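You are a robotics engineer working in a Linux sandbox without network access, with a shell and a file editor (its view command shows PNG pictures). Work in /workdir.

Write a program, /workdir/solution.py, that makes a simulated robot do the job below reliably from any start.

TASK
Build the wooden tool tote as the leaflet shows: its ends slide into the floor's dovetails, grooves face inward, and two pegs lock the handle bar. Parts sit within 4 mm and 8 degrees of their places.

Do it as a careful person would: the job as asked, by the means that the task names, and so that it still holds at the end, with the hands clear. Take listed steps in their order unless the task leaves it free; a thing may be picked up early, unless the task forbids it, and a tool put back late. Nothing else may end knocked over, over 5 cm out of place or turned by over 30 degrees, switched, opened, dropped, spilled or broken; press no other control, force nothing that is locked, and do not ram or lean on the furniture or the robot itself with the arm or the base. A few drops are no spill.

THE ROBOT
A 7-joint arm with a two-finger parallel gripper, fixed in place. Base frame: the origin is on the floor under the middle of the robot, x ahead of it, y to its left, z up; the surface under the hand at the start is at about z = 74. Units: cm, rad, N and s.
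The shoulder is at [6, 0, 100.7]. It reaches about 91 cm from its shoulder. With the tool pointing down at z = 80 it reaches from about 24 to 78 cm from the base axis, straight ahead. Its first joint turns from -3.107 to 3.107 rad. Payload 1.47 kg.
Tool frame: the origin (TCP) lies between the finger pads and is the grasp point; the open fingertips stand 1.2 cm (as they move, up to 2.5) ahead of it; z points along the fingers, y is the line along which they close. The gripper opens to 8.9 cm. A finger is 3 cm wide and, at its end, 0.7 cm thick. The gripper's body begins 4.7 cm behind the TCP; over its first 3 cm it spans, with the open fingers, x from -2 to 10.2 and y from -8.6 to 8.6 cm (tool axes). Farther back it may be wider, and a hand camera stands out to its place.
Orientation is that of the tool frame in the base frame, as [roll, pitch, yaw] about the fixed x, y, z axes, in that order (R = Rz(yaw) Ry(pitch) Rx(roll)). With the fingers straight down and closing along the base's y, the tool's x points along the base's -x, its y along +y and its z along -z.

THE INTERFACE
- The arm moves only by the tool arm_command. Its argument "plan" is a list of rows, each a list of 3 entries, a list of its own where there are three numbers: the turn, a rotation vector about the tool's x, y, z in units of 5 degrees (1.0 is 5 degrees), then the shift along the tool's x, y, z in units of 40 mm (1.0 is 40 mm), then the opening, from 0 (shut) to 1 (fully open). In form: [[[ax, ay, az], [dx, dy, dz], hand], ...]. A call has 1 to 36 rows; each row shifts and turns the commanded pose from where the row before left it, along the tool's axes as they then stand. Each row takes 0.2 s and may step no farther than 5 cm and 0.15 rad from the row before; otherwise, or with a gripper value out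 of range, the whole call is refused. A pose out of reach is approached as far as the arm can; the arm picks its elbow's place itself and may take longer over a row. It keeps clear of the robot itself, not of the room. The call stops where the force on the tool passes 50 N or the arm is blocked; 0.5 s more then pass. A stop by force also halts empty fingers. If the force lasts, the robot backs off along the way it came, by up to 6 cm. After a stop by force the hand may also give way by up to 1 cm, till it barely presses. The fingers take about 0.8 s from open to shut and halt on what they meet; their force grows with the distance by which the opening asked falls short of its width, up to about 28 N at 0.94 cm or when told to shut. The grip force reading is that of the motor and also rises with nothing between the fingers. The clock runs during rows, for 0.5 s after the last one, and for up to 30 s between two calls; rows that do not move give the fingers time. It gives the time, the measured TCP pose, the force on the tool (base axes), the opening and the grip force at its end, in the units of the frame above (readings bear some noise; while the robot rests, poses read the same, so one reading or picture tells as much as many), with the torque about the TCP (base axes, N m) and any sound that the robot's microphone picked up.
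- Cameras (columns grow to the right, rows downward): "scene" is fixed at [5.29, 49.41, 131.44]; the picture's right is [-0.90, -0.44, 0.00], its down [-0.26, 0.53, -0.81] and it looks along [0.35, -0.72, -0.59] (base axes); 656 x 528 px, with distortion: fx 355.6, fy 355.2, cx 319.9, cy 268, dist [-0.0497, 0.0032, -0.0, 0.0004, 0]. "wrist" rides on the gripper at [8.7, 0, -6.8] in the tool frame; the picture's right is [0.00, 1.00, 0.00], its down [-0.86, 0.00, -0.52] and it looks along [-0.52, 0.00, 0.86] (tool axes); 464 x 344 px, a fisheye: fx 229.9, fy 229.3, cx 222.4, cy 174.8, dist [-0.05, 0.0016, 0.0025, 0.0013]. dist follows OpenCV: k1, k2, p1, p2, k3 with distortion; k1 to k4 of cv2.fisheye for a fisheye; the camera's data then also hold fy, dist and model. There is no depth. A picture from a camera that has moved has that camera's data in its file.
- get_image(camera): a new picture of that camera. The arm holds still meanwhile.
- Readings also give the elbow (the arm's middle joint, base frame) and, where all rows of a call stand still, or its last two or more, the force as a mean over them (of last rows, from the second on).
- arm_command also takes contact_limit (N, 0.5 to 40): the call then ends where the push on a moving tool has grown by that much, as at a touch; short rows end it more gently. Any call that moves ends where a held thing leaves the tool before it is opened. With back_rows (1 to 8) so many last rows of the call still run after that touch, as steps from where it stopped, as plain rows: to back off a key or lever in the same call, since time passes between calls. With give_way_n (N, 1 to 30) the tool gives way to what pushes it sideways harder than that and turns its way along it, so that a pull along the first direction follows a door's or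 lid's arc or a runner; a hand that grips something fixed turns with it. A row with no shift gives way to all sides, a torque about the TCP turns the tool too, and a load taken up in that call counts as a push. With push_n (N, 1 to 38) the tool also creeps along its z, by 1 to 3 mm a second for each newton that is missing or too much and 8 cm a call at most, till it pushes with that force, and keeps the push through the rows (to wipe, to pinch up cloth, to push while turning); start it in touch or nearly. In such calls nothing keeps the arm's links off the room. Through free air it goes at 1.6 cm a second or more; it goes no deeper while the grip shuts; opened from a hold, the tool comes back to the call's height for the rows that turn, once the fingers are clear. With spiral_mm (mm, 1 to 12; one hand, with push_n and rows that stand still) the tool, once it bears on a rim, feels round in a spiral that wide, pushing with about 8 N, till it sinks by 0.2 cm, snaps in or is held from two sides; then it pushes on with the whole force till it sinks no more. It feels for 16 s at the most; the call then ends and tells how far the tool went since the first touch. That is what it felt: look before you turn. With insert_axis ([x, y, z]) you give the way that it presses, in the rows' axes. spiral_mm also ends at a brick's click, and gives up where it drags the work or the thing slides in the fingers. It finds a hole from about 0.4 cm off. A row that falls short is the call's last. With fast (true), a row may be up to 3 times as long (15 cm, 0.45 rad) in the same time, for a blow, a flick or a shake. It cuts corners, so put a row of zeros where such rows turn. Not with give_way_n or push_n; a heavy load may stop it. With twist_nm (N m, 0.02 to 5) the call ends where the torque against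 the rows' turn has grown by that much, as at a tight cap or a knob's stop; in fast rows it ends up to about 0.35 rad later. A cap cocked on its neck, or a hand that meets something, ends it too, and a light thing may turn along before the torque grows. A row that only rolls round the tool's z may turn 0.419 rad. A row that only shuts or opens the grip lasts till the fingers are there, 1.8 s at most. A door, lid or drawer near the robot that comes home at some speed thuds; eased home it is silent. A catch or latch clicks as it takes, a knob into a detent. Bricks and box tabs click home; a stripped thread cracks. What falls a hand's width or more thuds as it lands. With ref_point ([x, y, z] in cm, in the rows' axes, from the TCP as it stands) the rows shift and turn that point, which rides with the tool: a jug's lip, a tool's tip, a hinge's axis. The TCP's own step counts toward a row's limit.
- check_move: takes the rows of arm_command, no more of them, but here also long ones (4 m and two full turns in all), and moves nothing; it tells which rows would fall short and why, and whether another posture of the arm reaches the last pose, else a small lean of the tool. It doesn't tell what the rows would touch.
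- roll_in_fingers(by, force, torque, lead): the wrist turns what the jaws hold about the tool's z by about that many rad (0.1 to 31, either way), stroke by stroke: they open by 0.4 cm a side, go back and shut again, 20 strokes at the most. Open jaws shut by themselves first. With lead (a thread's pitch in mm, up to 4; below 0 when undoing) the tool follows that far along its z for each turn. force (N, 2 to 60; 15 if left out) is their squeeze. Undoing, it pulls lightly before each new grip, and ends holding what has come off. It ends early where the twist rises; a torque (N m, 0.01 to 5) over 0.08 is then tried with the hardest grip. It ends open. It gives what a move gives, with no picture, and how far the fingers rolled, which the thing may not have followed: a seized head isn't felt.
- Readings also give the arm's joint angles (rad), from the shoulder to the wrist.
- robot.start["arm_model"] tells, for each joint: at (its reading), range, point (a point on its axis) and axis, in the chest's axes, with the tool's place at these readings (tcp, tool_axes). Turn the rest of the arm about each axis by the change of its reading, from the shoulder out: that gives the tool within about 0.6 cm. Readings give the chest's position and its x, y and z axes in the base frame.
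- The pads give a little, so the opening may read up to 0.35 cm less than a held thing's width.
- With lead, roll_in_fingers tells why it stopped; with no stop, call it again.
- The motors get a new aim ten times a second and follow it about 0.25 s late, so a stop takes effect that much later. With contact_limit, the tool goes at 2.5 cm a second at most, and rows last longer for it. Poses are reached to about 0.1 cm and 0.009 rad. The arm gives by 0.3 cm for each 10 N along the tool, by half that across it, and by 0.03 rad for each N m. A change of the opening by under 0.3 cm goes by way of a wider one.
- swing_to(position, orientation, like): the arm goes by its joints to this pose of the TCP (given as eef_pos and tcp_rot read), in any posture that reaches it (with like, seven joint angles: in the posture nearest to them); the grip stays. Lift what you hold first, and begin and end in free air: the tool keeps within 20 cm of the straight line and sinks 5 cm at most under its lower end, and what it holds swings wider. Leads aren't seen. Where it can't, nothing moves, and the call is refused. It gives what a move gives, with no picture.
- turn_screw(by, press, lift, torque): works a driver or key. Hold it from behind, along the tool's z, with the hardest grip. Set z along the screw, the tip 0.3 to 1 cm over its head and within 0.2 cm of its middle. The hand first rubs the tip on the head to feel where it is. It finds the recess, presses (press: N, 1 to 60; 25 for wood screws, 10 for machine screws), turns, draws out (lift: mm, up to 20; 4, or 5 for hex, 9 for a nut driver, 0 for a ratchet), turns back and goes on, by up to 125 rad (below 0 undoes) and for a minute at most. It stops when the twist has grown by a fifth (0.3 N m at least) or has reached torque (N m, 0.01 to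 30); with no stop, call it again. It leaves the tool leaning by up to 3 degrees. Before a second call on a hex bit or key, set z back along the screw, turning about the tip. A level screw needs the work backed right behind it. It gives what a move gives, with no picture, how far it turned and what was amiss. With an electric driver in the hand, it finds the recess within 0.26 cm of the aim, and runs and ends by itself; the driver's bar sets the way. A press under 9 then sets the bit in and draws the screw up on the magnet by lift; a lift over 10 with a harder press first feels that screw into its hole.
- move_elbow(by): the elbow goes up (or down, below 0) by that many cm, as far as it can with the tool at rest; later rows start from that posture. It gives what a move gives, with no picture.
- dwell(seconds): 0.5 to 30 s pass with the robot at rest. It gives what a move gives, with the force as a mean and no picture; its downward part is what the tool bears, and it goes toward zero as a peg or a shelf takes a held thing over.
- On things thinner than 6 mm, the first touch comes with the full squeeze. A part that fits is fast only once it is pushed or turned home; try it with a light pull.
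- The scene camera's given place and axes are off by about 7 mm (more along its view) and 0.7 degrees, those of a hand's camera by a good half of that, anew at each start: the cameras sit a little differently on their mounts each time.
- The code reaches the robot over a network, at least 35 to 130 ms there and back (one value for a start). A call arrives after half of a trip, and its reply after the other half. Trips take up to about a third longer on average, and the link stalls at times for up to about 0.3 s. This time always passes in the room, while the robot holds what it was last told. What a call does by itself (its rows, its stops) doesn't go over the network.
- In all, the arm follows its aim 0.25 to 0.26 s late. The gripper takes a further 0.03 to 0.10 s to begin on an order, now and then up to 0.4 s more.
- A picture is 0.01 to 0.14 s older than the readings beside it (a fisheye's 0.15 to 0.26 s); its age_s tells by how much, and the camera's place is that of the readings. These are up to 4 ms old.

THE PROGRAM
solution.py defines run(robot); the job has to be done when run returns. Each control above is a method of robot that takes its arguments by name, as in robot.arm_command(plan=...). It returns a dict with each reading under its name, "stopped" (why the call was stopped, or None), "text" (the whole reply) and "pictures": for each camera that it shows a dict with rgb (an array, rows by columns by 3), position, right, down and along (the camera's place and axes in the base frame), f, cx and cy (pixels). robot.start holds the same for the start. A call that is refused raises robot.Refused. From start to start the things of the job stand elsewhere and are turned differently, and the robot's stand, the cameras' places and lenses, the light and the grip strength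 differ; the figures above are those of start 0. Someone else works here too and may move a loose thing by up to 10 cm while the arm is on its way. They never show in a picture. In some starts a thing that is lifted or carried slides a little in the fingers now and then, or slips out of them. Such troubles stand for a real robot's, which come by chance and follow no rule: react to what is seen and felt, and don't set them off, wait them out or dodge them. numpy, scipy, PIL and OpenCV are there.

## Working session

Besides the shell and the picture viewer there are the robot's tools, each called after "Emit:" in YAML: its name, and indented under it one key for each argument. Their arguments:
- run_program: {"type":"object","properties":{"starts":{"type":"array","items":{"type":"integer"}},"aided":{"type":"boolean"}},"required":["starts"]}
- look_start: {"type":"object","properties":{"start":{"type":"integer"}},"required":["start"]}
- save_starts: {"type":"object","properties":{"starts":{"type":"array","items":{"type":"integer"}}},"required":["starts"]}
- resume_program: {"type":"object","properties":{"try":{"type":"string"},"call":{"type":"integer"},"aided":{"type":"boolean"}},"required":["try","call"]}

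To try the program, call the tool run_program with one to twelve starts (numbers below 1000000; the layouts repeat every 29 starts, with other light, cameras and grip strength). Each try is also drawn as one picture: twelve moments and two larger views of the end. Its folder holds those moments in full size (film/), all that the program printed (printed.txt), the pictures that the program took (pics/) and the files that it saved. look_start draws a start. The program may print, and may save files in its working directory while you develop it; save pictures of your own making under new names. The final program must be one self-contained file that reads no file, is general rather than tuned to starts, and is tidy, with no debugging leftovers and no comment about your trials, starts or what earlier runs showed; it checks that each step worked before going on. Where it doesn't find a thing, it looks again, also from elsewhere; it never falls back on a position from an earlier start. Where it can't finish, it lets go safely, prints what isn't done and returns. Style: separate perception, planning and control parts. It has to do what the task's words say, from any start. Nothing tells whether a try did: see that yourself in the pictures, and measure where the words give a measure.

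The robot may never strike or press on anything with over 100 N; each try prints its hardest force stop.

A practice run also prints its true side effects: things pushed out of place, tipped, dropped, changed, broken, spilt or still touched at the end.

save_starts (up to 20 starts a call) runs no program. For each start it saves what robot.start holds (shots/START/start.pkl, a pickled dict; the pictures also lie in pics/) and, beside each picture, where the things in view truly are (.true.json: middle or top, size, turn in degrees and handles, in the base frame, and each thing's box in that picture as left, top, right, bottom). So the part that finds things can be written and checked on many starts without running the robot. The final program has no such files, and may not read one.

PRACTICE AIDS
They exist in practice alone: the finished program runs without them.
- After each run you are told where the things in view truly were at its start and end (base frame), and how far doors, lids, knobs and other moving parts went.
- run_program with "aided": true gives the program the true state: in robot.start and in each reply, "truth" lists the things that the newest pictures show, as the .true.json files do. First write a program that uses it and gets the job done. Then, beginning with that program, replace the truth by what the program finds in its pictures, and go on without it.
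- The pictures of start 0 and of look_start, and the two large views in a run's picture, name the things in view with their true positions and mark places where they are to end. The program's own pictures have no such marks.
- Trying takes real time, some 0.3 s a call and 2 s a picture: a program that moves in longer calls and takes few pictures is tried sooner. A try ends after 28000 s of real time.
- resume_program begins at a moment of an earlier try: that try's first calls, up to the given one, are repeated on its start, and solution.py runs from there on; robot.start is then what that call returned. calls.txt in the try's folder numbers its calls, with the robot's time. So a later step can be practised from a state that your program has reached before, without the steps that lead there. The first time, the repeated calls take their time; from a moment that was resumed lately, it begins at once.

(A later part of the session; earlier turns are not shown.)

View /workdir/runs/036_start20/film.png

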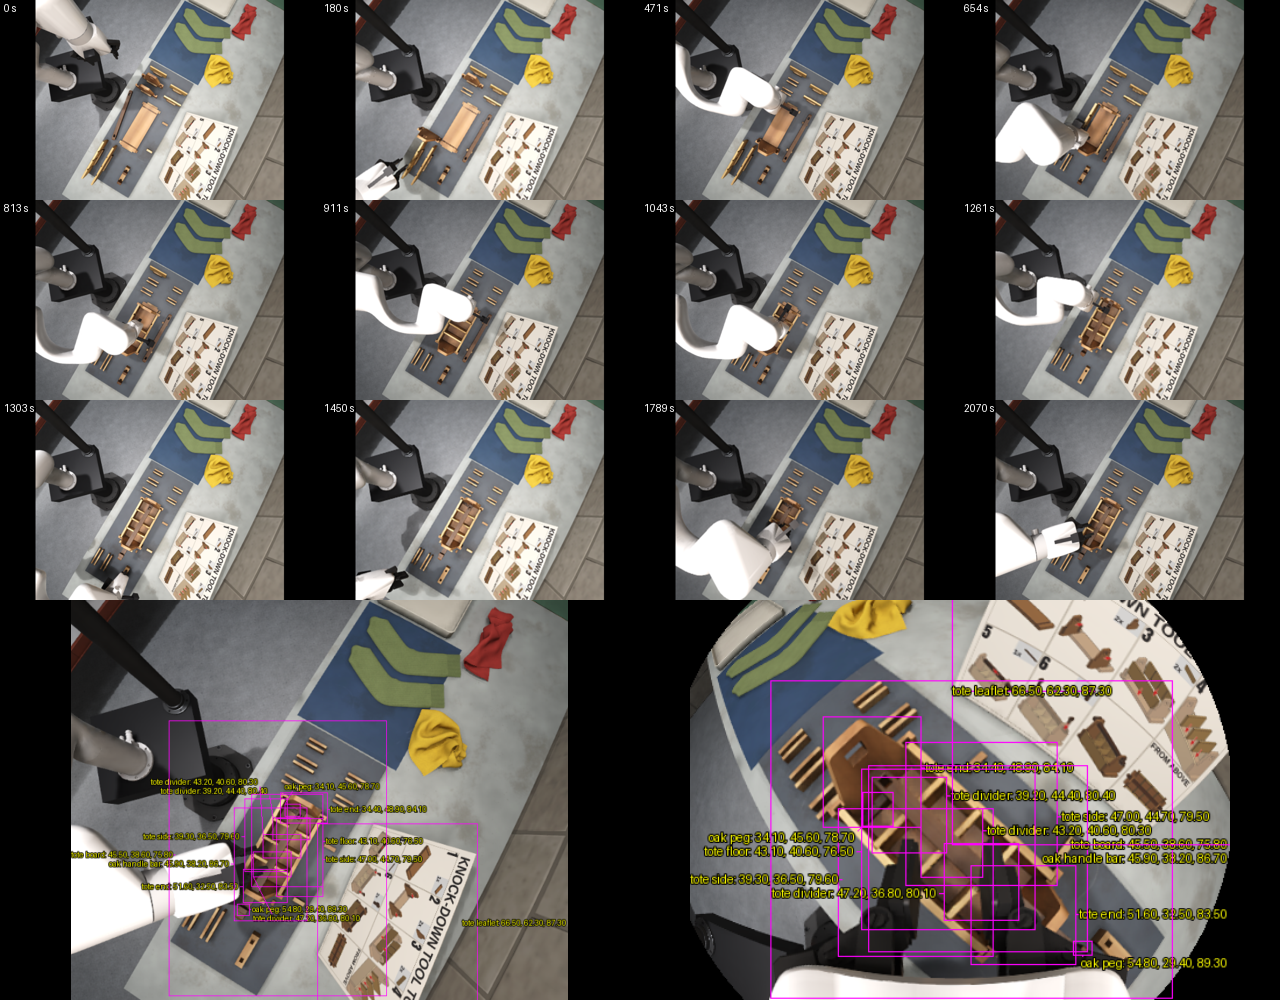

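```bash
cd /workdir; grep -n 'DROP\|^Trouble\|\*\* search\|choose' runs/036_start20/out.txt | cut -c1-170 | head -48
```

```text
22:** search#21 handle bar True mid [ -0.881 -12.631   0.999] up [-0.  0.  1.] head -169 s0.96 b694  25s
23:** choose handle bar stow  w2.0 (7.0 -11.1 2.7 f11 t-0,-0) -> (8.0 11.8 4.0 f-0 t-0,0) checks 1 0.6s
36:** choose first end exact  w1.2 (-20.0 -7.0 11.6 f90 t0,0) -> (11.5 -0.0 12.6 f90 t0,-0) checks 1 0.5s
43:** search DROP first end [-7.  -6.9 12.5]
81:Trouble with the first end: it does not go in.
86:** search#53 first end True mid [ 11.667 -12.298   7.249] up [-0. -0.  1.] head -0 s0.90 b188  7s
87:** choose first end exact  w1.2 (11.7 -12.3 11.6 f90 t0,0) -> (11.5 0.0 12.6 f90 t0,0) checks 1 0.3s
104:** choose second end exact  w1.2 (-26.8 -7.0 11.6 f90 t-0,0) -> (-11.5 -0.0 12.6 f90 t0,0) checks 1 0.3s
111:** search DROP second end [-22.7  -7.   12.3]
120:Trouble with the second end: it slipped in the fingers.
125:** search#73 second end True mid [-14.575  -6.143   2.823] up [ 0.998 -0.009 -0.057] head -11 s0.90 b213  9s
126:** choose second end exact  None checks 0 0.2s
127:** choose second end stow  w5.7 (-18.3 -13.7 3.6 f87 t4,-45) -> (-20.7 -7.0 14.7 f180 t-0,45) checks 1 0.2s
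143:** choose second end exact  w1.2 (-20.0 0.1 8.2 f90 t-0,15) -> (-11.5 -1.3 11.6 f90 t0,-75) checks 1 0.6s
195:Trouble with the second end: it does not go in.
199:** choose second end exact entered w1.2 (-11.4 -6.0 13.2 f90 t-0,0) -> (-11.5 -0.1 12.6 f90 t-0,0) checks 1 0.2s
244:** choose first side exact  w1.0 (29.1 -6.3 6.7 f0 t-0,0) -> (2.1 5.6 7.1 f0 t0,0) checks 1 1.0s
251:** search DROP first side [27.1 -0.6 13.1]
254:Trouble with the first side: it slipped in the fingers.
259:** search#150 first side True mid [27.139 -0.634  3.6  ] up [-0. -0.  1.] head -179 s0.97 b211  13s
260:** choose first side exact  w1.0 (29.1 -0.6 6.7 f1 t0,-0) -> (2.0 5.6 7.1 f0 t0,0) checks 1 0.9s
289:** choose second side exact  w1.0 (29.0 -12.5 6.7 f-0 t-0,0) -> (2.2 -5.6 7.1 f-0 t0,-0) checks 1 0.5s
321:** choose first divider exact  w0.8 (-22.5 5.4 5.7 f90 t0,-30) -> (5.5 -3.1 7.6 f91 t0,-30) checks 1 0.8s
337:** choose second divider exact  w0.8 (-30.0 8.5 5.9 f90 t0,-0) -> (-0.1 -0.2 7.8 f91 t0,-0) checks 1 0.8s
357:** choose third divider exact  w0.8 (-33.5 -10.2 5.7 f90 t0,-30) -> (-5.6 -3.4 7.6 f90 t0,-30) checks 1 0.5s
379:** choose second end exact entered w1.2 (-11.7 -0.6 12.6 f91 t1,-0) -> (-11.6 -0.2 12.6 f90 t0,-0) checks 1 0.2s
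391:** choose second end exact entered w1.2 (-11.4 -0.6 12.5 f91 t1,-0) -> (-11.5 -0.1 12.6 f90 t0,0) checks 1 0.2s
406:** choose second end exact entered w1.2 (-11.4 -0.2 12.5 f90 t1,-0) -> (-11.5 0.1 12.6 f90 t0,0) checks 1 0.2s
420:** choose handle bar exact  w2.0 (3.0 11.9 4.2 f-0 t-0,-0) -> (14.5 -0.2 14.9 f-0 t-0,-0) checks 1 1.5s
447:** choose handle bar exact entered w2.0 (3.7 -0.3 14.2 f180 t-0,-2) -> (-8.0 -0.1 14.2 f180 t-0,-0) checks 1 0.5s
472:** choose handle bar exact entered w2.0 (-5.8 0.1 14.0 f180 t-0,0) -> (-8.0 0.2 14.2 f179 t0,-0) checks 1 0.3s
476:Trouble with the handle bar: it has been moved.
481:** choose first peg exact  w1.2 (25.0 6.0 6.5 f90 t0,0) -> (12.8 0.0 18.3 f90 t-0,0) checks 1 0.4s
499:Trouble with the first peg: it is not in its hole.
504:** search#282 first peg False mid [ 8.929  0.361 14.882] up [ 0.19  -0.956 -0.222] head -178 s0.54 b-46  11s
509:** search#287 first peg True mid [13.025  0.091 12.281] up [0.034 0.007 0.999] head 1 s0.74 b16  21s
510:** choose second peg exact  w1.2 (31.0 6.0 6.5 f90 t0,-0) -> (-12.6 -0.2 18.2 f90 t0,0) checks 1 0.5s
531:Trouble with the second peg: it catches on something.
543:** search#305 second peg True mid [24.959  5.953  3.355] up [0. 0. 1.] head 180 s0.85 b17  7s
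544:** choose second peg exact  w1.2 (25.0 6.0 6.9 f90 t0,0) -> (-12.7 -0.3 18.2 f90 t0,-0) checks 1 0.3s
567:Trouble with the second peg: it is not in its hole.
572:** search#318 second peg True mid [-14.062   6.01    4.627] up [ 0.26   0.581 -0.771] head 90 s0.76 b18  10s
573:** choose second peg exact  None checks 0 0.0s
574:** choose second peg exact  None checks 0 0.0s
575:** choose second peg exact  None checks 0 0.0s
576:** choose second peg exact  None checks 0 0.0s
577:Trouble with the second peg: there is no way to grip the second peg.
582:** search#323 second peg False mid [25.524  5.988  3.685] up [ 0. -0.  1.] head 1 s0.56 b-2  10s
```

```bash
cd /workdir; sed -n '376,482p' runs/036_start20/out.txt | tr -s ' ' | cut -c1-235
```

```text
372 881.4 _att<slide n36 at [-5.67 -3.49 8.91] e[ -0.05 0.03 -0.08 | 32 -0 6] F [ 1.9 1.3 -2.4] M [ 0.16 -0.06 0.03] w 0.79 co=6.0 stopped in row 33: TOUCH 
373 883.4 _att<let_go n6 at [-5.76 -3.49 11.75] e[ -0.13 0.01 -0.08 | -11 -1 2] F [-0.1 0.4 0.5] M [-0.03 0.03 0.01] w 2.08 
 fit#214 inspect kit[ -0.01 -0.03 -0.04 | 0 -0 -1] third divider [ -0.06 -0.10 -0.00 | -0 0 7] s0.80 b35 floor s0.72 fit s0.93
** choose second end exact entered w1.2 (-11.7 -0.6 12.6 f91 t1,-0) -> (-11.6 -0.2 12.6 f90 t0,-0) checks 1 0.2s
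377 887.2 _att<hover n11 at [-11.59 -0.35 19.59] e[ 0.01 0.21 -0.01 | -5 -1 1] F [ 0.1 -0.6 0. ] M [-0.02 0.02 0.01] w 2.46 
 fit#216 inspect kit[ -0.01 0.02 -0.02 | 0 0 -2] second end [ -0.31 -0.52 0.36 | 5 33 8] s0.96 b118 floor s0.05 fit s0.91
379 892.0 _att<pick n19 at [-11.38 -0.68 12.85] e[ 0.04 0.03 -0.01 | -6 1 1] F [ 0.3 -0.7 -0.1] M [-0.02 -0.01 -0.02] w 2.46 co=5 
380 893.1 _att<set_opening n1 at [-11.37 -0.68 12.84] e[ 0.04 0.02 -0.02 | -6 -1 1] F [ 0.2 -0.6 -0.3] M [ 0.01 -0.04 0.06] w 1.17 
 fit#219 check_hold kit[ 0.01 -0.02 0.03 | 0 -0 -0] grip[ -0.02 0.00 -0.02 | -1 6 0] second end [ -0.27 -0.52 0.33 | 5 31 10] s0.93 b77 floor s0.14 fit s0.93
 ** refit second end [ 0.06 -0.00 -0.37 | -0 2 0] s0.98 b98 2.4s
 ** slide second end no truth off [0.05 0.01 0.25] foot/top [0.33 0.27]
383 898.1 _att<line_up n10 at [-11.47 -0.64 12.82] e[ -0.01 -0.03 0.25 | 1 19 7] F [-0.2 0.4 0.4] M [0. 0.07 0.06] w 1.17 co=4 stopped in row 7: TOUCH 
384 900.0 _att<feel_to n12 at [-11.59 -0.55 12.83] e[ -0.12 -0.46 0.26 | 2 6 5] F [-1.1 -2.6 1.9] M [0.05 0.18 0.18] w 1.17 co=8 stopped in row 7: TOUCH 
385 902.8 _att<let_go n9 at [-11.5 -0.61 19.66] e[ -0.12 -0.08 -0.05 | -4 -19 -3] F [ 0.8 0.4 -0.4] M [ 0. 0.03 -0. ] w 2.58 
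 fit#222 inspect kit[ -0.01 0.04 -0.03 | -0 -0 1] second end [ -0.13 -0.56 0.00 | 1 20 12] s0.87 b49 floor s0.08 fit s0.93
** choose second end exact entered w1.2 (-11.4 -0.6 12.5 f91 t1,-0) -> (-11.5 -0.1 12.6 f90 t0,0) checks 1 0.2s
389 905.1 _att<hover n3 at [-11.25 -0.63 19.48] e[ -0.00 -0.00 -0.03 | -4 -10 -3] F [-0.9 0.5 0. ] M [-0.01 0. -0.02] w 2.58 
 fit#224 inspect kit[ -0.01 0.02 -0.01 | 0 0 -0] second end [ -0.17 -0.55 0.35 | 1 24 11] s0.96 b72 floor s0.05 fit s0.93
391 909.9 _att<pick n19 at [-11.42 -0.54 12.86] e[ -0.05 0.08 -0.00 | -2 -1 -2] F [-0.6 0.3 0.2] M [-0.01 -0.01 0. ] w 2.58 co=5 
392 911.0 _att<set_opening n1 at [-11.42 -0.54 12.85] e[ -0.05 0.08 -0.01 | -2 -1 -2] F [ 1.5 0.5 -0.4] M [-0.01 -0.02 -0.01] w 1.21 
 fit#227 check_hold kit[ 0.00 -0.07 0.03 | 0 -0 -1] grip[ -0.10 0.01 -0.02 | 1 1 -0] second end [ -0.20 -0.52 0.33 | 2 24 12] s0.95 b80 floor s0.17 fit s0.93
 ** refit second end [ 0.04 0.00 -0.30 | 1 -1 -0] s0.98 b96 2.7s
 ** slide second end no truth off [0.07 0.07 0.26] foot/top [0.33 0.29]
395 917.0 _att<line_up n9 at [-11.57 -0.45 12.83] e[ -0.08 0.02 0.26 | 1 7 9] F [-0.3 -0.7 0.9] M [0.01 0.03 0.04] w 1.21 co=4 stopped in row 9: TOUCH 
396 919.4 _att<feel_to n12 at [-11.62 -0.34 12.85] e[ -0.12 -0.40 0.28 | 1 2 5] F [-1.2 -0.6 1.4] M [0.13 0.2 0.22] w 1.21 co=8 stopped in row 9: TOUCH 
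397 921.8 _att<ease_home n8 at [-11.59 -0.2 12.84] e[ -0.14 -0.25 0.17 | -2 -7 -1] F [-1.1 -1.6 2.6] M [0.09 0.19 0.21] w 1.21 co=6 stopped in row 8: TOUCH 
398 923.5 _att<ease_home n6 at [-11.63 0.05 12.81] e[ -0.18 -0.03 0.14 | 0 -10 -5] F [-1.8 -3.8 3.8] M [-0.11 0.2 0.19] w 1.21 co=6 
399 926.1 _att<let_go n9 at [-11.66 0.03 19.77] e[ -0.20 -0.05 0.10 | -3 -19 -13] F [ 0.5 0.4 -1.7] M [ 0.03 0.03 -0.03] w 2.55 
 fit#230 inspect kit[ -0.00 0.10 -0.03 | -0 0 1] second end [ -0.12 -0.29 0.00 | 1 20 9] s0.89 b56 floor s0.08 fit s0.93
 ** refit second end [ 0.03 -0.02 -0.00 | 1 -2 1] s0.90 b69 0.0s
** choose second end exact entered w1.2 (-11.4 -0.2 12.5 f90 t1,-0) -> (-11.5 0.1 12.6 f90 t0,0) checks 1 0.2s
403 928.4 _att<hover n3 at [-11.24 -0.1 19.62] e[ -0.01 0.06 0.11 | 2 -9 3] F [0.2 0.1 0.1] M [ 0.01 -0.01 -0.01] w 2.55 
 fit#232 inspect kit[ -0.01 -0.01 0.00 | -0 0 -0] second end [ -0.21 -0.20 0.45 | 4 27 6] s0.93 b64 floor s0.00 fit s0.93
405 933.1 _att<pick n19 at [-11.38 -0.12 12.86] e[ -0.00 0.06 -0.10 | 1 -2 -3] F [-0.5 0.1 0.5] M [-0.02 -0.02 -0.02] w 2.55 co=5 
406 934.1 _att<set_opening n1 at [-11.39 -0.13 12.86] e[ -0.01 0.06 -0.10 | 3 -2 -1] F [-0.6 -0.6 -0.6] M [ 0.04 -0.01 0.05] w 1.20 
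 fit#235 check_hold kit[ 0.02 -0.08 0.01 | 0 -0 -2] grip[ -0.05 0.01 -0.10 | 1 -3 -0] second end [ -0.21 -0.13 0.44 | 3 26 8] s0.98 b87 floor s0.21 fit s0.93
 ** slide second end no truth off [-0.02 0.07 0.17] foot/top [0.15 0.2 ]
409 936.1 _att<line_up n8 at [-11.44 -0.06 12.87] e[ 0.05 -0.04 0.37 | 2 20 6] F [-1. 0.3 0.8] M [ 0.04 0.06 -0.04] w 1.20 co=4 stopped in row 4: TOUCH 
410 938.5 _att<feel_to n11 at [-11.53 0.02 12.89] e[ -0.04 -0.09 0.39 | -0 8 4] F [-1.3 -2.3 2.3] M [0.06 0.14 0.06] w 1.20 co=8 stopped in row 9: TOUCH 
411 939.5 _att<ease_home n2 at [-11.58 0.04 12.89] e[ -0.16 -0.02 0.12 | -3 -15 -0] F [-1.3 -3.3 2.6] M [0.03 0.21 0.22] w 1.20 co=6 
412 940.4 _att<ease_home n2 at [-11.59 0.12 12.92] e[ -0.16 -0.03 0.15 | -8 -15 -2] F [-0.7 -4.4 3.2] M [-0.05 0.25 0.15] w 1.20 co=6 
413 941.4 _att<ease_home n2 at [-11.59 0.09 12.91] e[ -0.16 -0.12 0.14 | -5 -15 -2] F [-1.1 -3.5 3.3] M [0.02 0.22 0.17] w 1.20 co=6 
414 944.5 _att<let_go n9 at [-11.59 0.23 19.99] e[ -0.17 0.03 0.22 | -5 -23 -10] F [ 0.1 -0.8 -0.1] M [-0.01 -0.01 -0.03] w 2.58 
 fit#238 inspect kit[ -0.02 0.06 0.00 | 0 0 1] second end [ -0.08 -0.17 0.00 | -3 19 8] s0.88 b49 floor s0.15 fit s0.94
** choose handle bar exact w2.0 (3.0 11.9 4.2 f-0 t-0,-0) -> (14.5 -0.2 14.9 f-0 t-0,-0) checks 1 1.5s
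418 951.3 _att<hover n19 at [ 2.92 12.17 7.28] e[ -0.09 0.23 0.07 | 1 -4 2] F [-0.2 -0.6 -0.9] M [0.01 0. 0.05] w 3.26 
 fit#240 inspect kit[ 0.01 0.07 0.07 | 0 -0 -1] handle bar [ 0.10 0.14 -0.00 | -0 0 1] s0.97 b144 floor s0.56 fit s0.94 LOW second side 0.49 -12 LOW second divider 0.32 -43 LOW third divider 0.12 -26
420 955.3 _att<pick n11 at [ 3.1 11.83 4.26] e[ 0.01 -0.05 0.05 | 1 -4 -1] F [0.8 0.3 0.4] M [0.01 0.01 0.03] w 3.26 co=5 
421 956.4 _att<set_opening n1 at [ 3.13 11.85 4.17] e[ 0.04 -0.04 -0.04 | 1 -4 -1] F [-0.9 0.6 -0.6] M [ 0.01 0.03 -0.01] w 1.98 
422 959.8 _att<carry n6 at [ 3.19 11.8 6.5 ] e[ 0.10 -0.08 0.04 | 1 -4 -1] F [-0. -0.3 -0.9] M [-0.01 -0.04 0. ] w 1.98 co=8 
423 973.7 _att<carry n36 at [20.26 4.53 20.43] e[ -0.13 -0.17 -0.03 | 1 -4 -1] F [ 0.2 -0.1 -0.3] M [0.01 0.03 0.03] w 1.98 co=4 
424 982.5 _att<carry n23 at [32.25 -0.37 14.83] e[ 0.03 -0.16 0.01 | 1 -0 2] F [ 0.1 -0.2 -1.3] M [-0.04 -0.05 0.05] w 1.98 co=4 
425 983.2 _att<carry n1 at [32.25 -0.37 14.83] e[ 0.03 -0.16 0.01 | 1 -0 2] F [ 0.2 -0.2 -1.2] M [-0.06 -0.04 0.01] w 1.98 co=4 
426 985.4 _att<enter_window n8 at [31.28 -0.33 14.78] e[ 0.07 -0.05 -0.05 | 1 0 1] F [-0.1 -0.7 -0.6] M [-0.01 -0.01 0.01] w 1.98 co=6 
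 fit#243 check_hold kit[ 0.00 0.02 -0.03 | 0 0 2] grip[ -0.06 0.01 -0.03 | -0 -5 1] handle bar [ 28.24 -0.39 0.13 | 2 -0 -0] s0.88 b102 floor s0.69 fit s0.91 LOW second side 0.58 -8
 ** refit handle bar [ -0.04 -0.00 0.08 | -0 -4 0] s0.93 b129 2.0s
 ** slide handle bar no truth off [ 0.01 0.06 -0.13] foot/top [-0.12 -0.15]
429 991.9 _att<feel_to n10 at [30.36 -0.44 14.73] e[ 0.02 -0.20 -0.11 | 1 0 -0] F [ 0.8 0.3 -0.2] M [-0.01 -0.01 0. ] w 1.98 co=4 
430 999.7 _att<wiggle n36 at [29.51 -0.43 14.75] e[ 0.08 -0.20 -0.09 | 1 1 -0] F [0.5 0.4 0.2] M [ 0. 0.21 -0.05] w 1.98 co=7 
 fit#246 check_hold kit[ 0.02 -0.04 -0.04 | 0 0 -0] grip[ -0.08 0.01 -0.02 | -0 -6 2] handle bar [ 26.43 -0.35 0.11 | 2 3 -2] s0.89 b105 floor s0.69 fit s0.90
 ** refit handle bar [ 0.00 -0.00 -0.08 | -0 -18 0] s0.93 b131 2.3s
 ** slide handle bar no truth off [ 0.03 0.02 -0.07] foot/top [-0.03 -0.11]
433 1010.3 _att<fit_bar n28 at [15.47 -0.31 14.85] e[ -0.09 -0.11 0.01 | 2 -3 1] F [ 1.2 -0.4 3.5] M [-0.03 0.1 -0.01] w 1.98 co=6 
434 1015.6 _att<wiggle n24 at [14.49 -0.33 14.87] e[ -0.07 -0.13 0.03 | 3 -1 -1] F [-0.2 0.2 2.7] M [ 0.01 0.08 -0.01] w 1.98 co=7 
 fit#249 check_hold kit[ -0.01 -0.00 0.00 | 0 0 0] grip[ -0.07 0.01 -0.01 | -0 -6 2] handle bar [ 11.51 -0.27 0.17 | 3 -1 -1] s0.90 b98 floor s0.71 fit s0.95
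 ** refit handle bar [ 0.02 0.00 -0.02 | 0 -11 0] s0.93 b121 2.2s
 ** slide handle bar no truth off [-0.04 0.05 -0.12] foot/top [-0.1 -0.14]
437 1020.9 _att<feel_to n2 at [14.51 -0.33 14.86] e[ 0.02 -0.09 0.09 | 1 0 1] F [ 0.5 -1.1 5. ] M [-0.01 0.13 -0.03] w 1.98 co=8 
438 1023.4 _att<let_go n6 at [14.54 -0.34 17.73] e[ 0.04 -0.10 -0.04 | 1 0 -1] F [0.3 0.4 0.4] M [ 0.02 -0.02 0. ] w 3.30 
 fit#252 inspect kit[ -0.01 -0.02 -0.02 | 0 0 0] handle bar [ 11.64 -0.29 0.01 | 1 19 -4] s0.95 b135 floor s0.61 fit s0.93 LOW second side 0.58 -9
 ** refit handle bar [ 0.03 0.00 0.00 | 0 8 -0] s0.97 b153 1.6s
** choose handle bar exact entered w2.0 (3.7 -0.3 14.2 f180 t-0,-2) -> (-8.0 -0.1 14.2 f180 t-0,-0) checks 1 0.5s
442 1032.8 _att<hover n30 at [ 3.51 -0.25 18.09] e[ -0.17 0.03 -0.16 | 1 -5 4] F [0.9 0.2 0.3] M [-0.01 0.01 0.01] w 3.30 
 fit#254 inspect kit[ -0.05 0.02 0.00 | -0 0 -4] handle bar [ 11.77 -0.27 -0.04 | 2 18 -1] s0.88 b81 floor s0.16 fit s0.85 LOW second end 0.11 -33 LOW second side 0.55 -36
 ** refit handle bar [ -0.00 -0.00 -0.01 | 0 -0 0] s0.90 b91 0.8s
444 1037.1 _att<pick n13 at [ 3.77 -0.17 14.04] e[ -0.01 0.10 -0.08 | -1 4 4] F [-0.6 1.1 -1. ] M [0.01 0. 0. ] w 3.30 co=5 
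445 1038.1 _att<set_opening n1 at [ 3.78 -0.16 14.04] e[ -0.00 0.11 -0.08 | -2 5 -5] F [-0.9 0.4 -1.2] M [-0. 0.01 -0.01] w 1.98 
446 1042.5 _att<enter_window n19 at [-2.79 -0.09 14.03] e[ 0.02 0.04 -0.06 | 3 -1 -2] F [ 0.2 -0.2 0.1] M [ 0.01 0.08 -0. ] w 1.98 co=6 
 fit#257 check_hold kit[ 0.06 -0.02 0.00 | -0 -0 4] grip[ 0.02 0.02 -0.09 | -0 -4 2] handle bar [ 5.14 -0.14 0.09 | 3 0 -9] s0.84 b71 floor s0.15 fit s0.86
 ** slide handle bar no truth off [-0.04 -0.05 0.07] foot/top [-0.02 0.16]
449 1049.2 _att<feel_to n9 at [-3.62 -0.03 14.09] e[ 0.07 0.08 0.00 | -1 1 -2] F [0.8 0.3 0.2] M [-0.01 0.14 -0.03] w 1.98 co=4 
450 1057.0 _att<wiggle n36 at [-4.45 -0.02 14.07] e[ 0.14 0.08 -0.02 | -2 1 -0] F [ 0.6 -0.2 0.5] M [ 0.01 0.05 -0. ] w 1.98 co=7 
 fit#260 check_hold kit[ 0.01 -0.02 -0.00 | -0 0 -0] grip[ 0.02 0.02 -0.09 | -0 -4 2] handle bar [ 3.49 -0.04 0.13 | -1 1 -5] s0.85 b57 floor s0.28 fit s0.87 LOW second end 0.25 -179
 ** slide handle bar no truth off [-0.06 -0.05 0.12] foot/top [-0.06 0.21]
 ** refit second end [ 0.08 -0.00 -0.00 | 1 76 2] s0.57 b-22 0.9s
453 1069.0 _att<wiggle n36 at [-5.86 -0.04 14.05] e[ 0.57 0.04 -0.08 | 0 -2 -9] F [5. 1.4 0.5] M [ 0.04 0.02 -0.06] w 1.98 co=7 
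454 1076.7 _att<wiggle n36 at [-7.27 -0.01 14.08] e[ 0.69 0.07 -0.00 | 0 -2 -8] F [ 5.5 1.3 -0.7] M [-0.03 0.01 0.03] w 1.98 co=7 
 fit#263 check_hold kit[ -0.02 -0.00 -0.00 | 0 -0 0] grip[ -0.01 0.01 -0.10 | -0 -3 2] handle bar [ 0.77 -0.06 0.16 | -0 -1 -10] s0.84 b62 floor s0.25 fit s0.87 LOW first end 0.19 -59 LOW second end 0.31 -152 LOW second divider 0.22 -6
 ** slide handle bar no truth off [-0.12 0. 0.1 ] foot/top [0. 0.19]
 ** refit first end [ 0.01 0.01 0.00 | -0 -147 0] s0.59 b-6 0.7s
 ** refit second end [ -0.11 0.01 -0.01 | -1 -137 -0] s0.47 b-89 0.9s
457 1084.5 _att<feel_to n14 at [-7.91 -0.01 14.01] e[ 0.10 0.02 0.02 | 1 -1 0] F [6. 1.2 1.3] M [-0.01 0.11 -0.02] w 1.98 co=8 
458 1085.7 _att<ease_home n3 at [-8.02 -0.06 14.02] e[ 0.09 -0.02 0.03 | 1 -1 2] F [ 5.3 -0.2 -0.1] M [-0.02 0.01 0.12] w 1.98 co=6 
459 1088.9 _att<let_go n7 at [-8.48 -0.02 17.99] e[ -0.37 0.02 -0.00 | 0 -0 3] F [ 0.2 0.1 -0.2] M [-0.02 0.01 0.01] w 3.29 
 fit#266 inspect kit[ 0.00 0.04 -0.00 | -0 0 1] handle bar [ -0.04 -0.02 0.00 | 1 -6 -7] s0.46 b-76 floor s0.42 fit s0.88 LOW first end 0.40 -54 LOW second end 0.31 -122 LOW first divider 0.08 -37 LOW second divider 0.02 -36 LOW third 
 ** refit handle bar [ 2.22 -0.00 0.00 | -0 -1 1] s0.58 b-24 1.5s
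** choose handle bar exact entered w2.0 (-5.8 0.1 14.0 f180 t-0,0) -> (-8.0 0.2 14.2 f179 t0,-0) checks 1 0.3s
463 1093.5 _att<hover n7 at [-5.8 0.1 18. ] e[ 0.02 0.05 0.03 | -3 -2 4] F [ 0.1 -0.2 0.3] M [-0.03 0.01 0.01] w 3.29 
 fit#268 inspect kit[ -0.04 0.02 -0.01 | -0 -0 0] handle bar [ 2.21 -0.03 0.01 | 1 -7 -9] s0.56 b-29 floor s0.18 fit s0.84 LOW second end 0.31 -116 LOW first divider 0.00 -18 LOW second divider 0.07 -42 LOW third divider 0.20 -49 LOW h
 ** refit handle bar [ -1.86 -0.00 -0.00 | -0 -0 -2] s0.63 b-10 0.8s
Trouble with the handle bar: it has been moved.
466 1097.2 _att<hover n10 at [11.54 -2.02 22.75] e[ 0.25 -0.04 -0.25 | -4 -1 3] F [-0.3 -0.6 0.6] M [-0.02 0.02 -0. ] w 3.29 
469 1100.1 _att<hover n11 at [ 0.02 -7. 23.16] e[ -0.27 -0.02 0.16 | 2 -3 -5] F [-0.1 -0.8 -0.4] M [ 0.02 -0.01 0.02] w 3.29 
472 1103.0 _att<hover n11 at [-10.71 -2.02 23. ] e[ -0.00 -0.04 -0.00 | 3 3 -2] F [-0.1 0.1 -0.4] M [ 0.01 -0.02 -0.01] w 3.29 
 fit#272 take_stock kit[ -0.03 -0.03 -0.01 | -0 -0 -1] floor s0.34 fit s0.85 LOW first end 0.10 -292 LOW second end 0.17 -217 LOW first divider 0.12 -155 LOW second divider 0.07 -192 LOW third divider 0.17 -156
** choose first peg exact w1.2 (25.0 6.0 6.5 f90 t0,0) -> (12.8 0.0 18.3 f90 t-0,0) checks 1 0.4s
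475 1108.8 _att<hover n18 at [24.97 6.21 9.28] e[ -0.04 0.22 -0.18 | -0 4 2] F [-0.8 0. 0.7] M [0. 0. 0.] w 2.48 
```

```bash
cd /workdir; sed -n '143,243p' runs/036_start20/out.txt | tr -s ' ' | cut -c1-200 | grep -v 'refit\|\*\* slide' | awk 'NR<=3 || NR>=8' | head -75
```

```text
** choose second end exact w1.2 (-20.0 0.1 8.2 f90 t-0,15) -> (-11.5 -1.3 11.6 f90 t0,-75) checks 1 0.6s
144 330.8 _att<hover n19 at [-19.83 0.12 15.01] e[ 0.15 0.06 -0.16 | -0 2 -3] F [-0.1 -0.1 -0.7] M [ 0.01 0. -0.02] w 2.51 
 fit#82 inspect kit[ 0.00 -0.06 -0.00 | -0 -0 -0] second end [ 6.77 -3.77 6.90 |-1570 0 -0] s0.96 b81 floor s0.98 fit s0.94
150 356.0 _att<carry n23 at [-11.67 -12. 13.73] e[ -0.16 -0.05 -0.00 | 0 1 1] F [ 0.6 0.5 -0.5] M [-0.01 -0.04 -0.02] w 1.20 co=4 
151 357.9 _att<carry n7 at [-11.62 -11.96 12.95] e[ -0.12 -0.01 -0.03 | 2 1 1] F [ 0.1 -0.2 -1.3] M [-0.01 -0.01 0.01] w 1.20 co=4 
 fit#85 check_hold kit[ -0.06 -0.03 -0.02 | 0 0 1] grip[ 0.04 -0.02 -0.03 | -0 -0 0] second end [ -0.10 -10.68 1.47 | 2 1 2] s0.93 b76 floor s0.97 fit s0.96
154 363.3 _att<line_up n9 at [-11.54 -11.94 11.55] e[ -0.06 -0.04 -0.03 | 0 1 -1] F [ 1.1 -0.7 -1.5] M [-0.01 0.01 0.01] w 1.20 co=4 
155 369.3 _att<slide n36 at [-11.51 -7.45 11.61] e[ -0.02 -3.20 0.03 | 5 0 -1] F [ 0.4 -0.6 -2.2] M [ 0.1 0.01 -0.04] w 1.20 co=5 stopped in row 27: TOUCH 
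156 370.5 _att<feel_to n3 at [-11.45 -7.76 11.55] e[ 0.04 -0.06 -0.08 | 4 -1 -0] F [ 1. 2. -4.3] M [ 0.07 -0.1 -0.01] w 1.20 co=10 
 fit#88 check_hold kit[ 0.02 -0.05 -0.01 | 0 -0 1] grip[ 0.05 -0.01 -0.02 | -0 -1 1] second end [ 0.02 -6.41 0.08 | 3 -1 1] s0.95 b83 floor s0.96 fit s0.96
159 374.9 _att<slide n24 at [-11.55 -7.43 11.7 ] e[ -0.05 -5.78 0.13 | -3 -3 -2] F [ 0.9 0.6 -2.8] M [ 0.04 -0.04 -0.03] w 1.20 co=7 stopped in row 4: TOUCH 
160 376.3 _att<feel_to n4 at [-11.54 -7.8 11.64] e[ -0.05 -0.05 0.12 | -3 -4 -1] F [ 1.3 1.9 -2.8] M [ 0.15 -0.06 0.04] w 1.20 co=10 
 fit#91 check_hold kit[ -0.01 0.01 0.00 | 0 0 0] grip[ 0.06 -0.01 -0.02 | -1 -1 1] second end [ -0.00 -6.56 0.16 | -2 -4 1] s0.96 b82 floor s0.98 fit s0.96
163 381.1 _att<slide n24 at [-11.53 -7.31 11.69] e[ -0.04 -5.79 0.16 | -34 -2 -2] F [ 1.3 -1.3 -0.4] M [ 0.23 -0.09 -0. ] w 1.20 co=9 stopped in row 4: TOUCH 
164 383.3 _att<feel_to n8 at [-11.52 -7.9 11.5 ] e[ -0.03 0.07 -0.08 | 2 -1 -2] F [ 1.9 1.5 -2.5] M [ 0.08 -0.15 0.04] w 1.20 co=10 
 fit#94 check_hold kit[ -0.00 0.04 0.02 | 0 0 0] grip[ 0.08 -0.00 -0.14 | -1 -37 1] second end [ -0.02 -6.75 0.06 | 2 -1 -0] s0.96 b85 floor s0.98 fit s0.96
167 388.4 _att<slide n25 at [-11.51 -6.58 11.77] e[ -0.01 -5.05 0.26 | 0 1 -1] F [-1.1 -1.1 -0.7] M [ 0.19 0.02 -0. ] w 1.20 co=11 stopped in row 7: TOUCH 
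168 389.8 _att<feel_to n4 at [-11.54 -6.93 11.49] e[ -0.04 -0.05 -0.07 | 3 -2 -3] F [ 1.6 1.3 -1.4] M [ 0.13 -0.08 -0.02] w 1.20 co=10 
 fit#97 check_hold kit[ 0.01 -0.02 -0.01 | -0 0 -0] grip[ 0.10 -0.00 -0.14 | -1 -37 1] second end [ -0.03 -5.73 0.09 | 4 -1 -1] s0.95 b85 floor s0.98 fit s0.96
171 394.2 _att<slide n22 at [-11.58 -6.77 11.61] e[ -0.08 -5.31 0.24 | -37 -5 -2] F [ 1. -0.4 -1.1] M [ 0.18 -0.06 -0.03] w 1.20 co=13 stopped in row 4: TOUCH 
172 396.6 _att<feel_to n9 at [-11.56 -7.37 11.33] e[ -0.06 0.09 0.01 | 2 -1 4] F [ 2.1 1.3 -4.2] M [ 0.04 -0.19 0.06] w 1.20 co=10 
 fit#100 check_hold kit[ -0.02 0.00 -0.01 | 0 -0 0] grip[ 0.22 -0.01 -0.23 | -1 -77 2] second end [ -0.04 -6.26 0.06 | 1 -1 4] s0.97 b90 floor s0.98 fit s0.96
175 402.2 _att<slide n23 at [-11.47 -5.73 11.87] e[ 0.02 -4.27 0.51 | 9 1 0] F [ 2.7 -2.1 -0.7] M [ 0.2 -0.12 0.03] w 1.20 co=15 stopped in row 9: TOUCH 
176 404.0 _att<feel_to n6 at [-11.56 -6.06 11.61] e[ -0.07 -0.11 0.20 | 2 -5 -1] F [ 1. -4.2 4.1] M [ 0.31 -0.09 -0.05] w 1.20 co=10 
 fit#103 check_hold kit[ 0.02 -0.00 0.01 | -0 0 0] grip[ 0.25 0.01 -0.22 | -1 -78 2] second end [ -0.04 -4.96 0.35 | 2 -5 -0] s0.93 b79 floor s0.88 fit s0.95
179 408.6 _att<slide n19 at [-11.61 -5.64 11.76] e[ -0.10 -4.23 0.57 | -58 -7 -1] F [ 1.3 -1.8 0.6] M [ 0.17 -0.11 -0.01] w 1.20 co=17 stopped in row 5: TOUCH 
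180 411.8 _att<feel_to n13 at [-11.6 -6.41 11.32] e[ -0.09 0.12 0.18 | -1 -5 -1] F [ 2.7 1.4 -3.7] M [ 0.12 -0.16 -0.02] w 1.20 co=10 
 fit#106 check_hold kit[ 0.00 0.01 0.00 | -0 -0 0] grip[ 0.41 0.01 -0.29 | 0 -139 1] second end [ -0.04 -5.41 0.21 | -1 -5 -1] s0.96 b88 floor s0.97 fit s0.96
183 417.2 _att<slide n21 at [-11.7 -5.06 11.92] e[ -0.19 -3.70 0.81 | -19 -12 -3] F [ 2.7 -2.8 -0.3] M [ 0.2 -0.17 -0.02] w 1.20 co=19 stopped in row 8: TOUCH 
184 419.8 _att<feel_to n10 at [-11.57 -5.62 11.41] e[ -0.06 -0.05 0.25 | 12 0 -1] F [ 0.1 -5.2 7.2] M [ 0.38 -0.04 -0.02] w 1.20 co=10 
 fit#109 check_hold kit[ -0.03 0.02 -0.00 | -0 0 0] grip[ 0.49 0.02 -0.33 | 1 -168 1] second end [ -0.05 -4.56 0.41 | 12 1 0] s0.90 b73 floor s0.84 fit s0.95
187 424.8 _att<slide n18 at [-11.56 -4.7 11.59] e[ -0.04 -3.37 0.64 | -27 -4 1] F [ 1.3 -3.5 0.8] M [ 0.09 -0.01 -0.05] w 1.20 co=21 stopped in row 7: TOUCH 
188 427.5 _att<join n29 at [-11.48 -6.9 11.36] e[ 0.04 4.75 -0.99 | -25 -5 3] F [-0.8 -1.1 -2.1] M [-0.14 0. -0.03] w 1.20 co=12 stopped in row 11: TOUCH 
189 430.4 _att<let_go n10 at [-11.61 -7.06 19.48] e[ -0.03 -0.18 0.33 | 22 -2 1] F [ 0.1 -0.6 0.2] M [ 0.06 0.03 -0.01] w 2.46 
Trouble with the second end: it does not go in.
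192 434.2 _att<hover n14 at [-11.43 -12.92 23.04] e[ 0.02 0.09 0.04 | 5 1 -3] F [0.1 1. 0.6] M [0. 0.03 0. ] w 2.46 
195 437.1 _att<hover n11 at [-22.44 -8.02 22.91] e[ 0.01 -0.00 -0.09 | 0 -2 3] F [-0.4 0.5 -0.2] M [0. 0. 0.] w 2.46 
 fit#112 take_stock kit[ 0.00 -0.04 -0.01 | -0 -0 -0] second end [ 0.05 -6.03 0.64 | -8 -0 5] s0.91 b131 first side [ 0.10 0.01 -0.00 | -0 0 -1] s0.87 b17 second side [ 0.16 -0.04 -0.00 | -0 0 -4] s0.
** choose second end exact entered w1.2 (-11.4 -6.0 13.2 f90 t-0,0) -> (-11.5 -0.1 12.6 f90 t-0,0) checks 1 0.2s
198 441.5 _att<hover n14 at [-11.54 -6.05 20.18] e[ -0.09 -0.07 0.02 | -3 2 5] F [-0.1 -0.6 0.1] M [-0.02 0.01 -0.01] w 2.46 
 fit#114 inspect kit[ -0.00 -0.04 -0.01 | -0 -0 -1] second end [ 0.05 -6.08 0.64 | -8 -0 2] s0.95 b71 floor s0.48 fit s0.96 LOW first end 0.56 -12
200 446.2 _att<pick n19 at [-11.43 -5.99 13.14] e[ 0.03 -0.01 -0.02 | -2 2 2] F [-0.4 -0.3 0.7] M [0. 0. 0.] w 2.46 co=5 
201 447.4 _att<set_opening n1 at [-11.43 -5.98 13.14] e[ 0.03 0.01 -0.02 | -4 0 2] F [-0.6 1.6 0.6] M [-0.06 -0.04 0.01] w 1.19 
 fit#117 check_hold kit[ -0.02 -0.01 -0.01 | -0 0 1] grip[ -0.02 0.01 -0.02 | 0 3 0] second end [ 0.09 -6.06 0.65 | -8 1 4] s0.98 b99 floor s0.51 fit s0.95
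204 448.9 _att<line_up n6 at [-11.46 -5.96 13.14] e[ 0.06 0.09 0.57 | -7 -3 2] F [ 0.5 1.1 -0.1] M [-0.04 0. -0.05] w 1.19 co=4 stopped in row 2: TOUCH 
205 450.1 _att<slide n22 at [-11.44 -5.82 13.14] e[ 0.07 -5.44 0.57 | -2 -3 2] F [-0.1 0.4 0.3] M [ 0.07 -0.03 0.01] w 1.19 co=5 stopped in row 3: TOUCH 
206 452.1 _att<feel_to n7 at [-11.42 -5.96 13.1 ] e[ 0.10 0.18 0.48 | 10 -1 0] F [1.5 1.1 5.5] M [-0. -0.16 0.04] w 1.19 co=10 
 fit#120 check_hold kit[ 0.03 0.01 -0.00 | -0 -0 -1] grip[ -0.04 0.01 -0.02 | 0 2 0] second end [ 0.08 -5.86 0.62 | 10 -1 3] s0.98 b99 floor s0.55 fit s0.94
209 456.2 _att<slide n22 at [-11.51 -5.03 13.08] e[ 0.01 -4.66 0.51 | -8 -3 1] F [ 1.2 -1.1 0.5] M [ 0.01 -0.04 -0.01] w 1.19 co=7 stopped in row 6: TOUCH 
210 458.0 _att<feel_to n6 at [-11.5 -5.18 13.11] e[ 0.02 0.24 0.48 | 1 -3 -1] F [1.4 2. 4.8] M [ 0.24 -0.11 -0.02] w 1.19 co=10 
 fit#123 check_hold kit[ -0.02 -0.05 0.02 | -0 0 0] grip[ -0.06 0.01 -0.02 | -0 1 1] second end [ 0.07 -5.17 0.60 | 0 -4 0] s0.93 b83 floor s0.54 fit s0.94
213 461.4 _att<slide n19 at [-11.57 -5.02 13.07] e[ -0.05 -4.54 0.71 | -54 -9 -2] F [1.2 0.5 0.2] M [ 0.02 -0.04 -0. ] w 1.19 co=9 stopped in row 3: TOUCH 
214 464.4 _att<feel_to n12 at [-11.45 -5.78 13.03] e[ 0.07 0.16 0.72 | 7 -4 -4] F [ 2.3 -0.9 9.5] M [ 0.05 -0.13 -0. ] w 1.19 co=10 
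 fit#126 check_hold kit[ 0.01 0.02 -0.01 | 0 0 -0] grip[ 0.10 0.01 -0.22 | -1 -43 1] second end [ 0.11 -5.57 0.75 | 4 -4 1] s0.98 b96 floor s0.63 fit s0.95
218 469.1 _att<slide n21 at [-11.49 -5.47 13.05] e[ 0.04 -4.98 0.69 | -1 -6 5] F [0.4 0.4 0.2] M [ 0.01 -0.05 0.2 ] w 1.19 co=11 stopped in row 4: TOUCH 
219 470.8 _att<feel_to n6 at [-11.49 -5.52 13.04] e[ 0.04 0.26 0.63 | 2 -7 5] F [2. 2.1 7.5] M [ 0.18 -0.15 0.09] w 1.19 co=10 
 fit#129 check_hold kit[ 0.00 0.02 0.01 | 0 -0 1] grip[ 0.10 0.01 -0.22 | -1 -44 1] second end [ 0.13 -5.34 0.75 | 3 -6 8] s0.97 b95 floor s0.46 fit s0.95
222 474.9 _att<slide n21 at [-11.5 -4.66 13.05] e[ 0.02 -4.17 0.68 | -6 -4 7] F [ 0.8 -0.3 0.3] M [ 0.1 -0.06 0.08] w 1.19 co=13 stopped in row 6: TOUCH 
223 476.8 _att<feel_to n6 at [-11.51 -4.73 13.03] e[ 0.01 0.30 0.61 | 1 -5 7] F [1.5 2.6 5.5] M [ 0.08 -0.1 0.15] w 1.19 co=10 
 fit#132 check_hold kit[ -0.01 -0.00 -0.00 | 0 -0 -0] grip[ 0.10 0.01 -0.21 | -1 -44 1] second end [ 0.11 -4.59 0.73 | -0 -5 10] s0.97 b95 floor s0.41 fit s0.94
226 481.6 _att<slide n18 at [-11.46 -2.68 13.05] e[ 0.06 -2.18 0.67 | -6 1 11] F [-0.9 0.2 0.7] M [0.01 0.06 0.05] w 1.19 co=15 stopped in row 10: TOUCH 
227 483.8 _att<feel_to n8 at [-11.5 -2.73 13.03] e[ 0.02 0.31 0.60 | 0 -2 7] F [2.2 2.3 8.9] M [-0.23 -0.09 0.27] w 1.19 co=10 
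 fit#135 check_hold kit[ -0.00 -0.01 0.01 | -0 -0 0] grip[ 0.09 0.01 -0.21 | 0 -44 1] second end [ 0.06 -2.59 0.72 | -0 -1 10] s0.95 b88 floor s0.45 fit s0.95
230 487.7 _att<slide n11 at [-11.52 -1.76 13. ] e[ -0.00 -1.27 0.62 | -2 -1 10] F [ 0.7 -2.4 2.4] M [ 0.04 -0.01 0.04] w 1.19 co=17 stopped in row 6: TOUCH 
231 489.1 _att<feel_to n4 at [-11.48 -1.83 13.01] e[ 0.03 0.24 0.58 | 5 1 9] F [1.9 1.2 4.8] M [-0.07 -0.07 0.08] w 1.19 co=10 
 fit#138 check_hold kit[ 0.02 -0.00 0.01 | 0 0 0] grip[ 0.08 0.01 -0.21 | 0 -44 1] second end [ 0.03 -1.65 0.71 | 5 1 11] s0.98 b96 floor s0.44 fit s0.95
234 493.6 _att<slide n9 at [-11.6 -0.57 13. ] e[ -0.08 -0.09 0.63 | -6 -5 7] F [ 1.3 -8.5 15. ] M [-0.15 -0.02 0.24] w 1.19 co=19 
 fit#140 fit_end kit[ -0.01 0.03 -0.00 | -0 0 -1] grip[ 0.08 0.01 -0.22 | 1 -45 0] second end [ -0.03 -0.59 0.71 | -6 -3 11] s0.98 b94 floor s0.31 fit s0.96
236 497.8 _att<feel_to n15 at [-11.51 -0.23 12.97] e[ 0.01 -0.16 0.60 | 4 3 7] F [-0.6 -0.7 2.6] M [0.07 0.03 0.1 ] w 1.19 co=8 stopped in row 15: TOUCH 
237 498.9 _att<ease_home n3 at [-11.52 -0.13 12.98] e[ 0.04 0.21 0.23 | 3 7 2] F [ 0.7 -2.8 1.5] M [-0.09 0.02 0.08] w 1.19 co=6 
238 499.9 _att<ease_home n2 at [-11.54 -0.08 12.98] e[ 0.02 0.21 0.23 | 3 3 1] F [ 0.6 -1.2 -0.3] M [-0.06 -0.01 0.1 ] w 1.19 co=6 
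239 502.7 _att<let_go n10 at [-11.54 -0.03 20.83] e[ 0.02 0.25 0.08 | 3 3 1] F [-0.1 0.8 1. ] M [ 0.01 0.01 -0.04] w 2.55 
 fit#143 inspect kit[ 0.01 0.01 0.00 | 0 -0 1] second end [ -0.01 -0.05 0.00 | -2 22 9] s0.92 b73 floor s0.48 fit s0.94
```

```bash
cd /workdir; sed -n '244,378p' runs/036_start20/out.txt | tr -s ' ' | grep 'fit#\|choose' | sed 's/kit\[[^]]*\]//; s/grip\[[^]]*\]//' | cut -c1-150
```

```text
** choose first side exact w1.0 (29.1 -6.3 6.7 f0 t-0,0) -> (2.1 5.6 7.1 f0 t0,0) checks 1 1.0s
 fit#145 inspect  first side [ 0.12 0.01 -0.00 | -0 0 3] s0.97 b113 floor s0.68 fit s0.89
 fit#149 take_stock  floor s0.76 fit s0.92
** choose first side exact w1.0 (29.1 -0.6 6.7 f1 t0,-0) -> (2.0 5.6 7.1 f0 t0,0) checks 1 0.9s
 fit#152 inspect  first side [ 0.12 5.66 -0.00 | 0 0 14] s0.95 b108 floor s0.71 fit s0.91 LOW first end 0.20 -7
 fit#155 check_hold   first side [ -0.10 -0.15 8.22 | 2 -2 5] s0.97 b94 floor s0.24 fit s0.74 LOW first end 0.55 -26 LOW second side 0.05 -105
 fit#158 check_hold   first side [ -0.01 0.03 5.35 | 2 -1 5] s0.98 b96 floor s0.22 fit s0.75 LOW second side 0.15 -84
 fit#161 check_hold   first side [ 0.02 0.00 2.20 | -0 3 -1] s0.96 b87 floor s0.24 fit s0.75 LOW second side 0.44 -34
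 fit#164 check_hold   first side [ -0.03 -0.04 0.76 | 1 1 -0] s0.95 b85 floor s0.22 fit s0.77 LOW second side 0.53 -19
 fit#167 inspect  first side [ 0.05 0.06 0.00 | -1 -6 -5] s0.84 b67 floor s0.22 fit s0.75 LOW second side 0.14 -85
** choose second side exact w1.0 (29.0 -12.5 6.7 f-0 t-0,0) -> (2.2 -5.6 7.1 f-0 t0,-0) checks 1 0.5s
 fit#169 inspect  second side [ 0.02 -0.02 -0.00 | -0 0 -1] s0.95 b109 floor s0.83 fit s0.90
 fit#172 check_hold   second side [ 0.24 0.10 8.17 | -2 -1 2] s0.94 b103 floor s0.75 fit s0.92
 fit#175 check_hold   second side [ 0.13 0.06 5.24 | -1 -0 1] s0.97 b101 floor s0.89 fit s0.92
 fit#178 check_hold   second side [ 0.16 0.02 3.10 | -1 -0 1] s0.97 b100 floor s0.90 fit s0.93
 fit#181 check_hold   second side [ 0.12 0.01 2.26 | -2 1 -0] s0.97 b96 floor s0.90 fit s0.93
 fit#184 inspect  second side [ 0.11 -0.16 0.00 | 1 -4 17] s0.92 b99 floor s0.89 fit s0.92 LOW second end 0.39 -32
** choose first divider exact w0.8 (-22.5 5.4 5.7 f90 t0,-30) -> (5.5 -3.1 7.6 f91 t0,-30) checks 1 0.8s
 fit#186 inspect  first divider [ -0.02 0.08 -0.00 | 0 0 0] s0.97 b65 floor s0.30 fit s0.92 LOW second end 0.41 -49 LOW first side 0.29 -48
 fit#189 check_hold   first divider [ 0.11 0.03 6.48 | -3 -1 2] s0.96 b78 floor s0.64 fit s0.90 LOW second end 0.48 -49
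 fit#192 inspect  first divider [ 0.05 0.04 0.00 | -0 2 5] s0.90 b58 floor s0.57 fit s0.91 LOW second end 0.49 -45
** choose second divider exact w0.8 (-30.0 8.5 5.9 f90 t0,-0) -> (-0.1 -0.2 7.8 f91 t0,-0) checks 1 0.8s
 fit#194 inspect  second divider [ -0.01 0.10 -0.00 | -0 0 0] s0.96 b69 floor s0.36 fit s0.95
 fit#197 check_hold   second divider [ -0.02 -0.09 6.57 | -1 -1 6] s0.90 b46 floor s0.53 fit s0.88 LOW second end 0.48 -99
 fit#200 check_hold   second divider [ -0.06 -0.03 0.77 | -1 -1 6] s0.82 b21 floor s0.38 fit s0.81
 fit#203 inspect  second divider [ 0.00 -0.05 0.00 | -1 2 0] s0.88 b44 floor s0.35 fit s0.90 LOW second end 0.47 -91
** choose third divider exact w0.8 (-33.5 -10.2 5.7 f90 t0,-30) -> (-5.6 -3.4 7.6 f90 t0,-30) checks 1 0.5s
 fit#205 inspect  third divider [ 0.01 0.04 -0.00 | -0 0 -2] s0.87 b42 floor s0.30 fit s0.97 LOW second end 0.39 -23
 fit#208 check_hold   third divider [ -0.10 -0.35 6.56 | 4 -4 4] s0.89 b52 floor s0.46 fit s0.93
 fit#211 check_hold   third divider [ -0.17 -0.26 0.62 | -4 1 -1] s0.76 b20 floor s0.27 fit s0.88 LOW second end 0.35 -148
 fit#214 inspect  third divider [ -0.06 -0.10 -0.00 | -0 0 7] s0.80 b35 floor s0.72 fit s0.93
```

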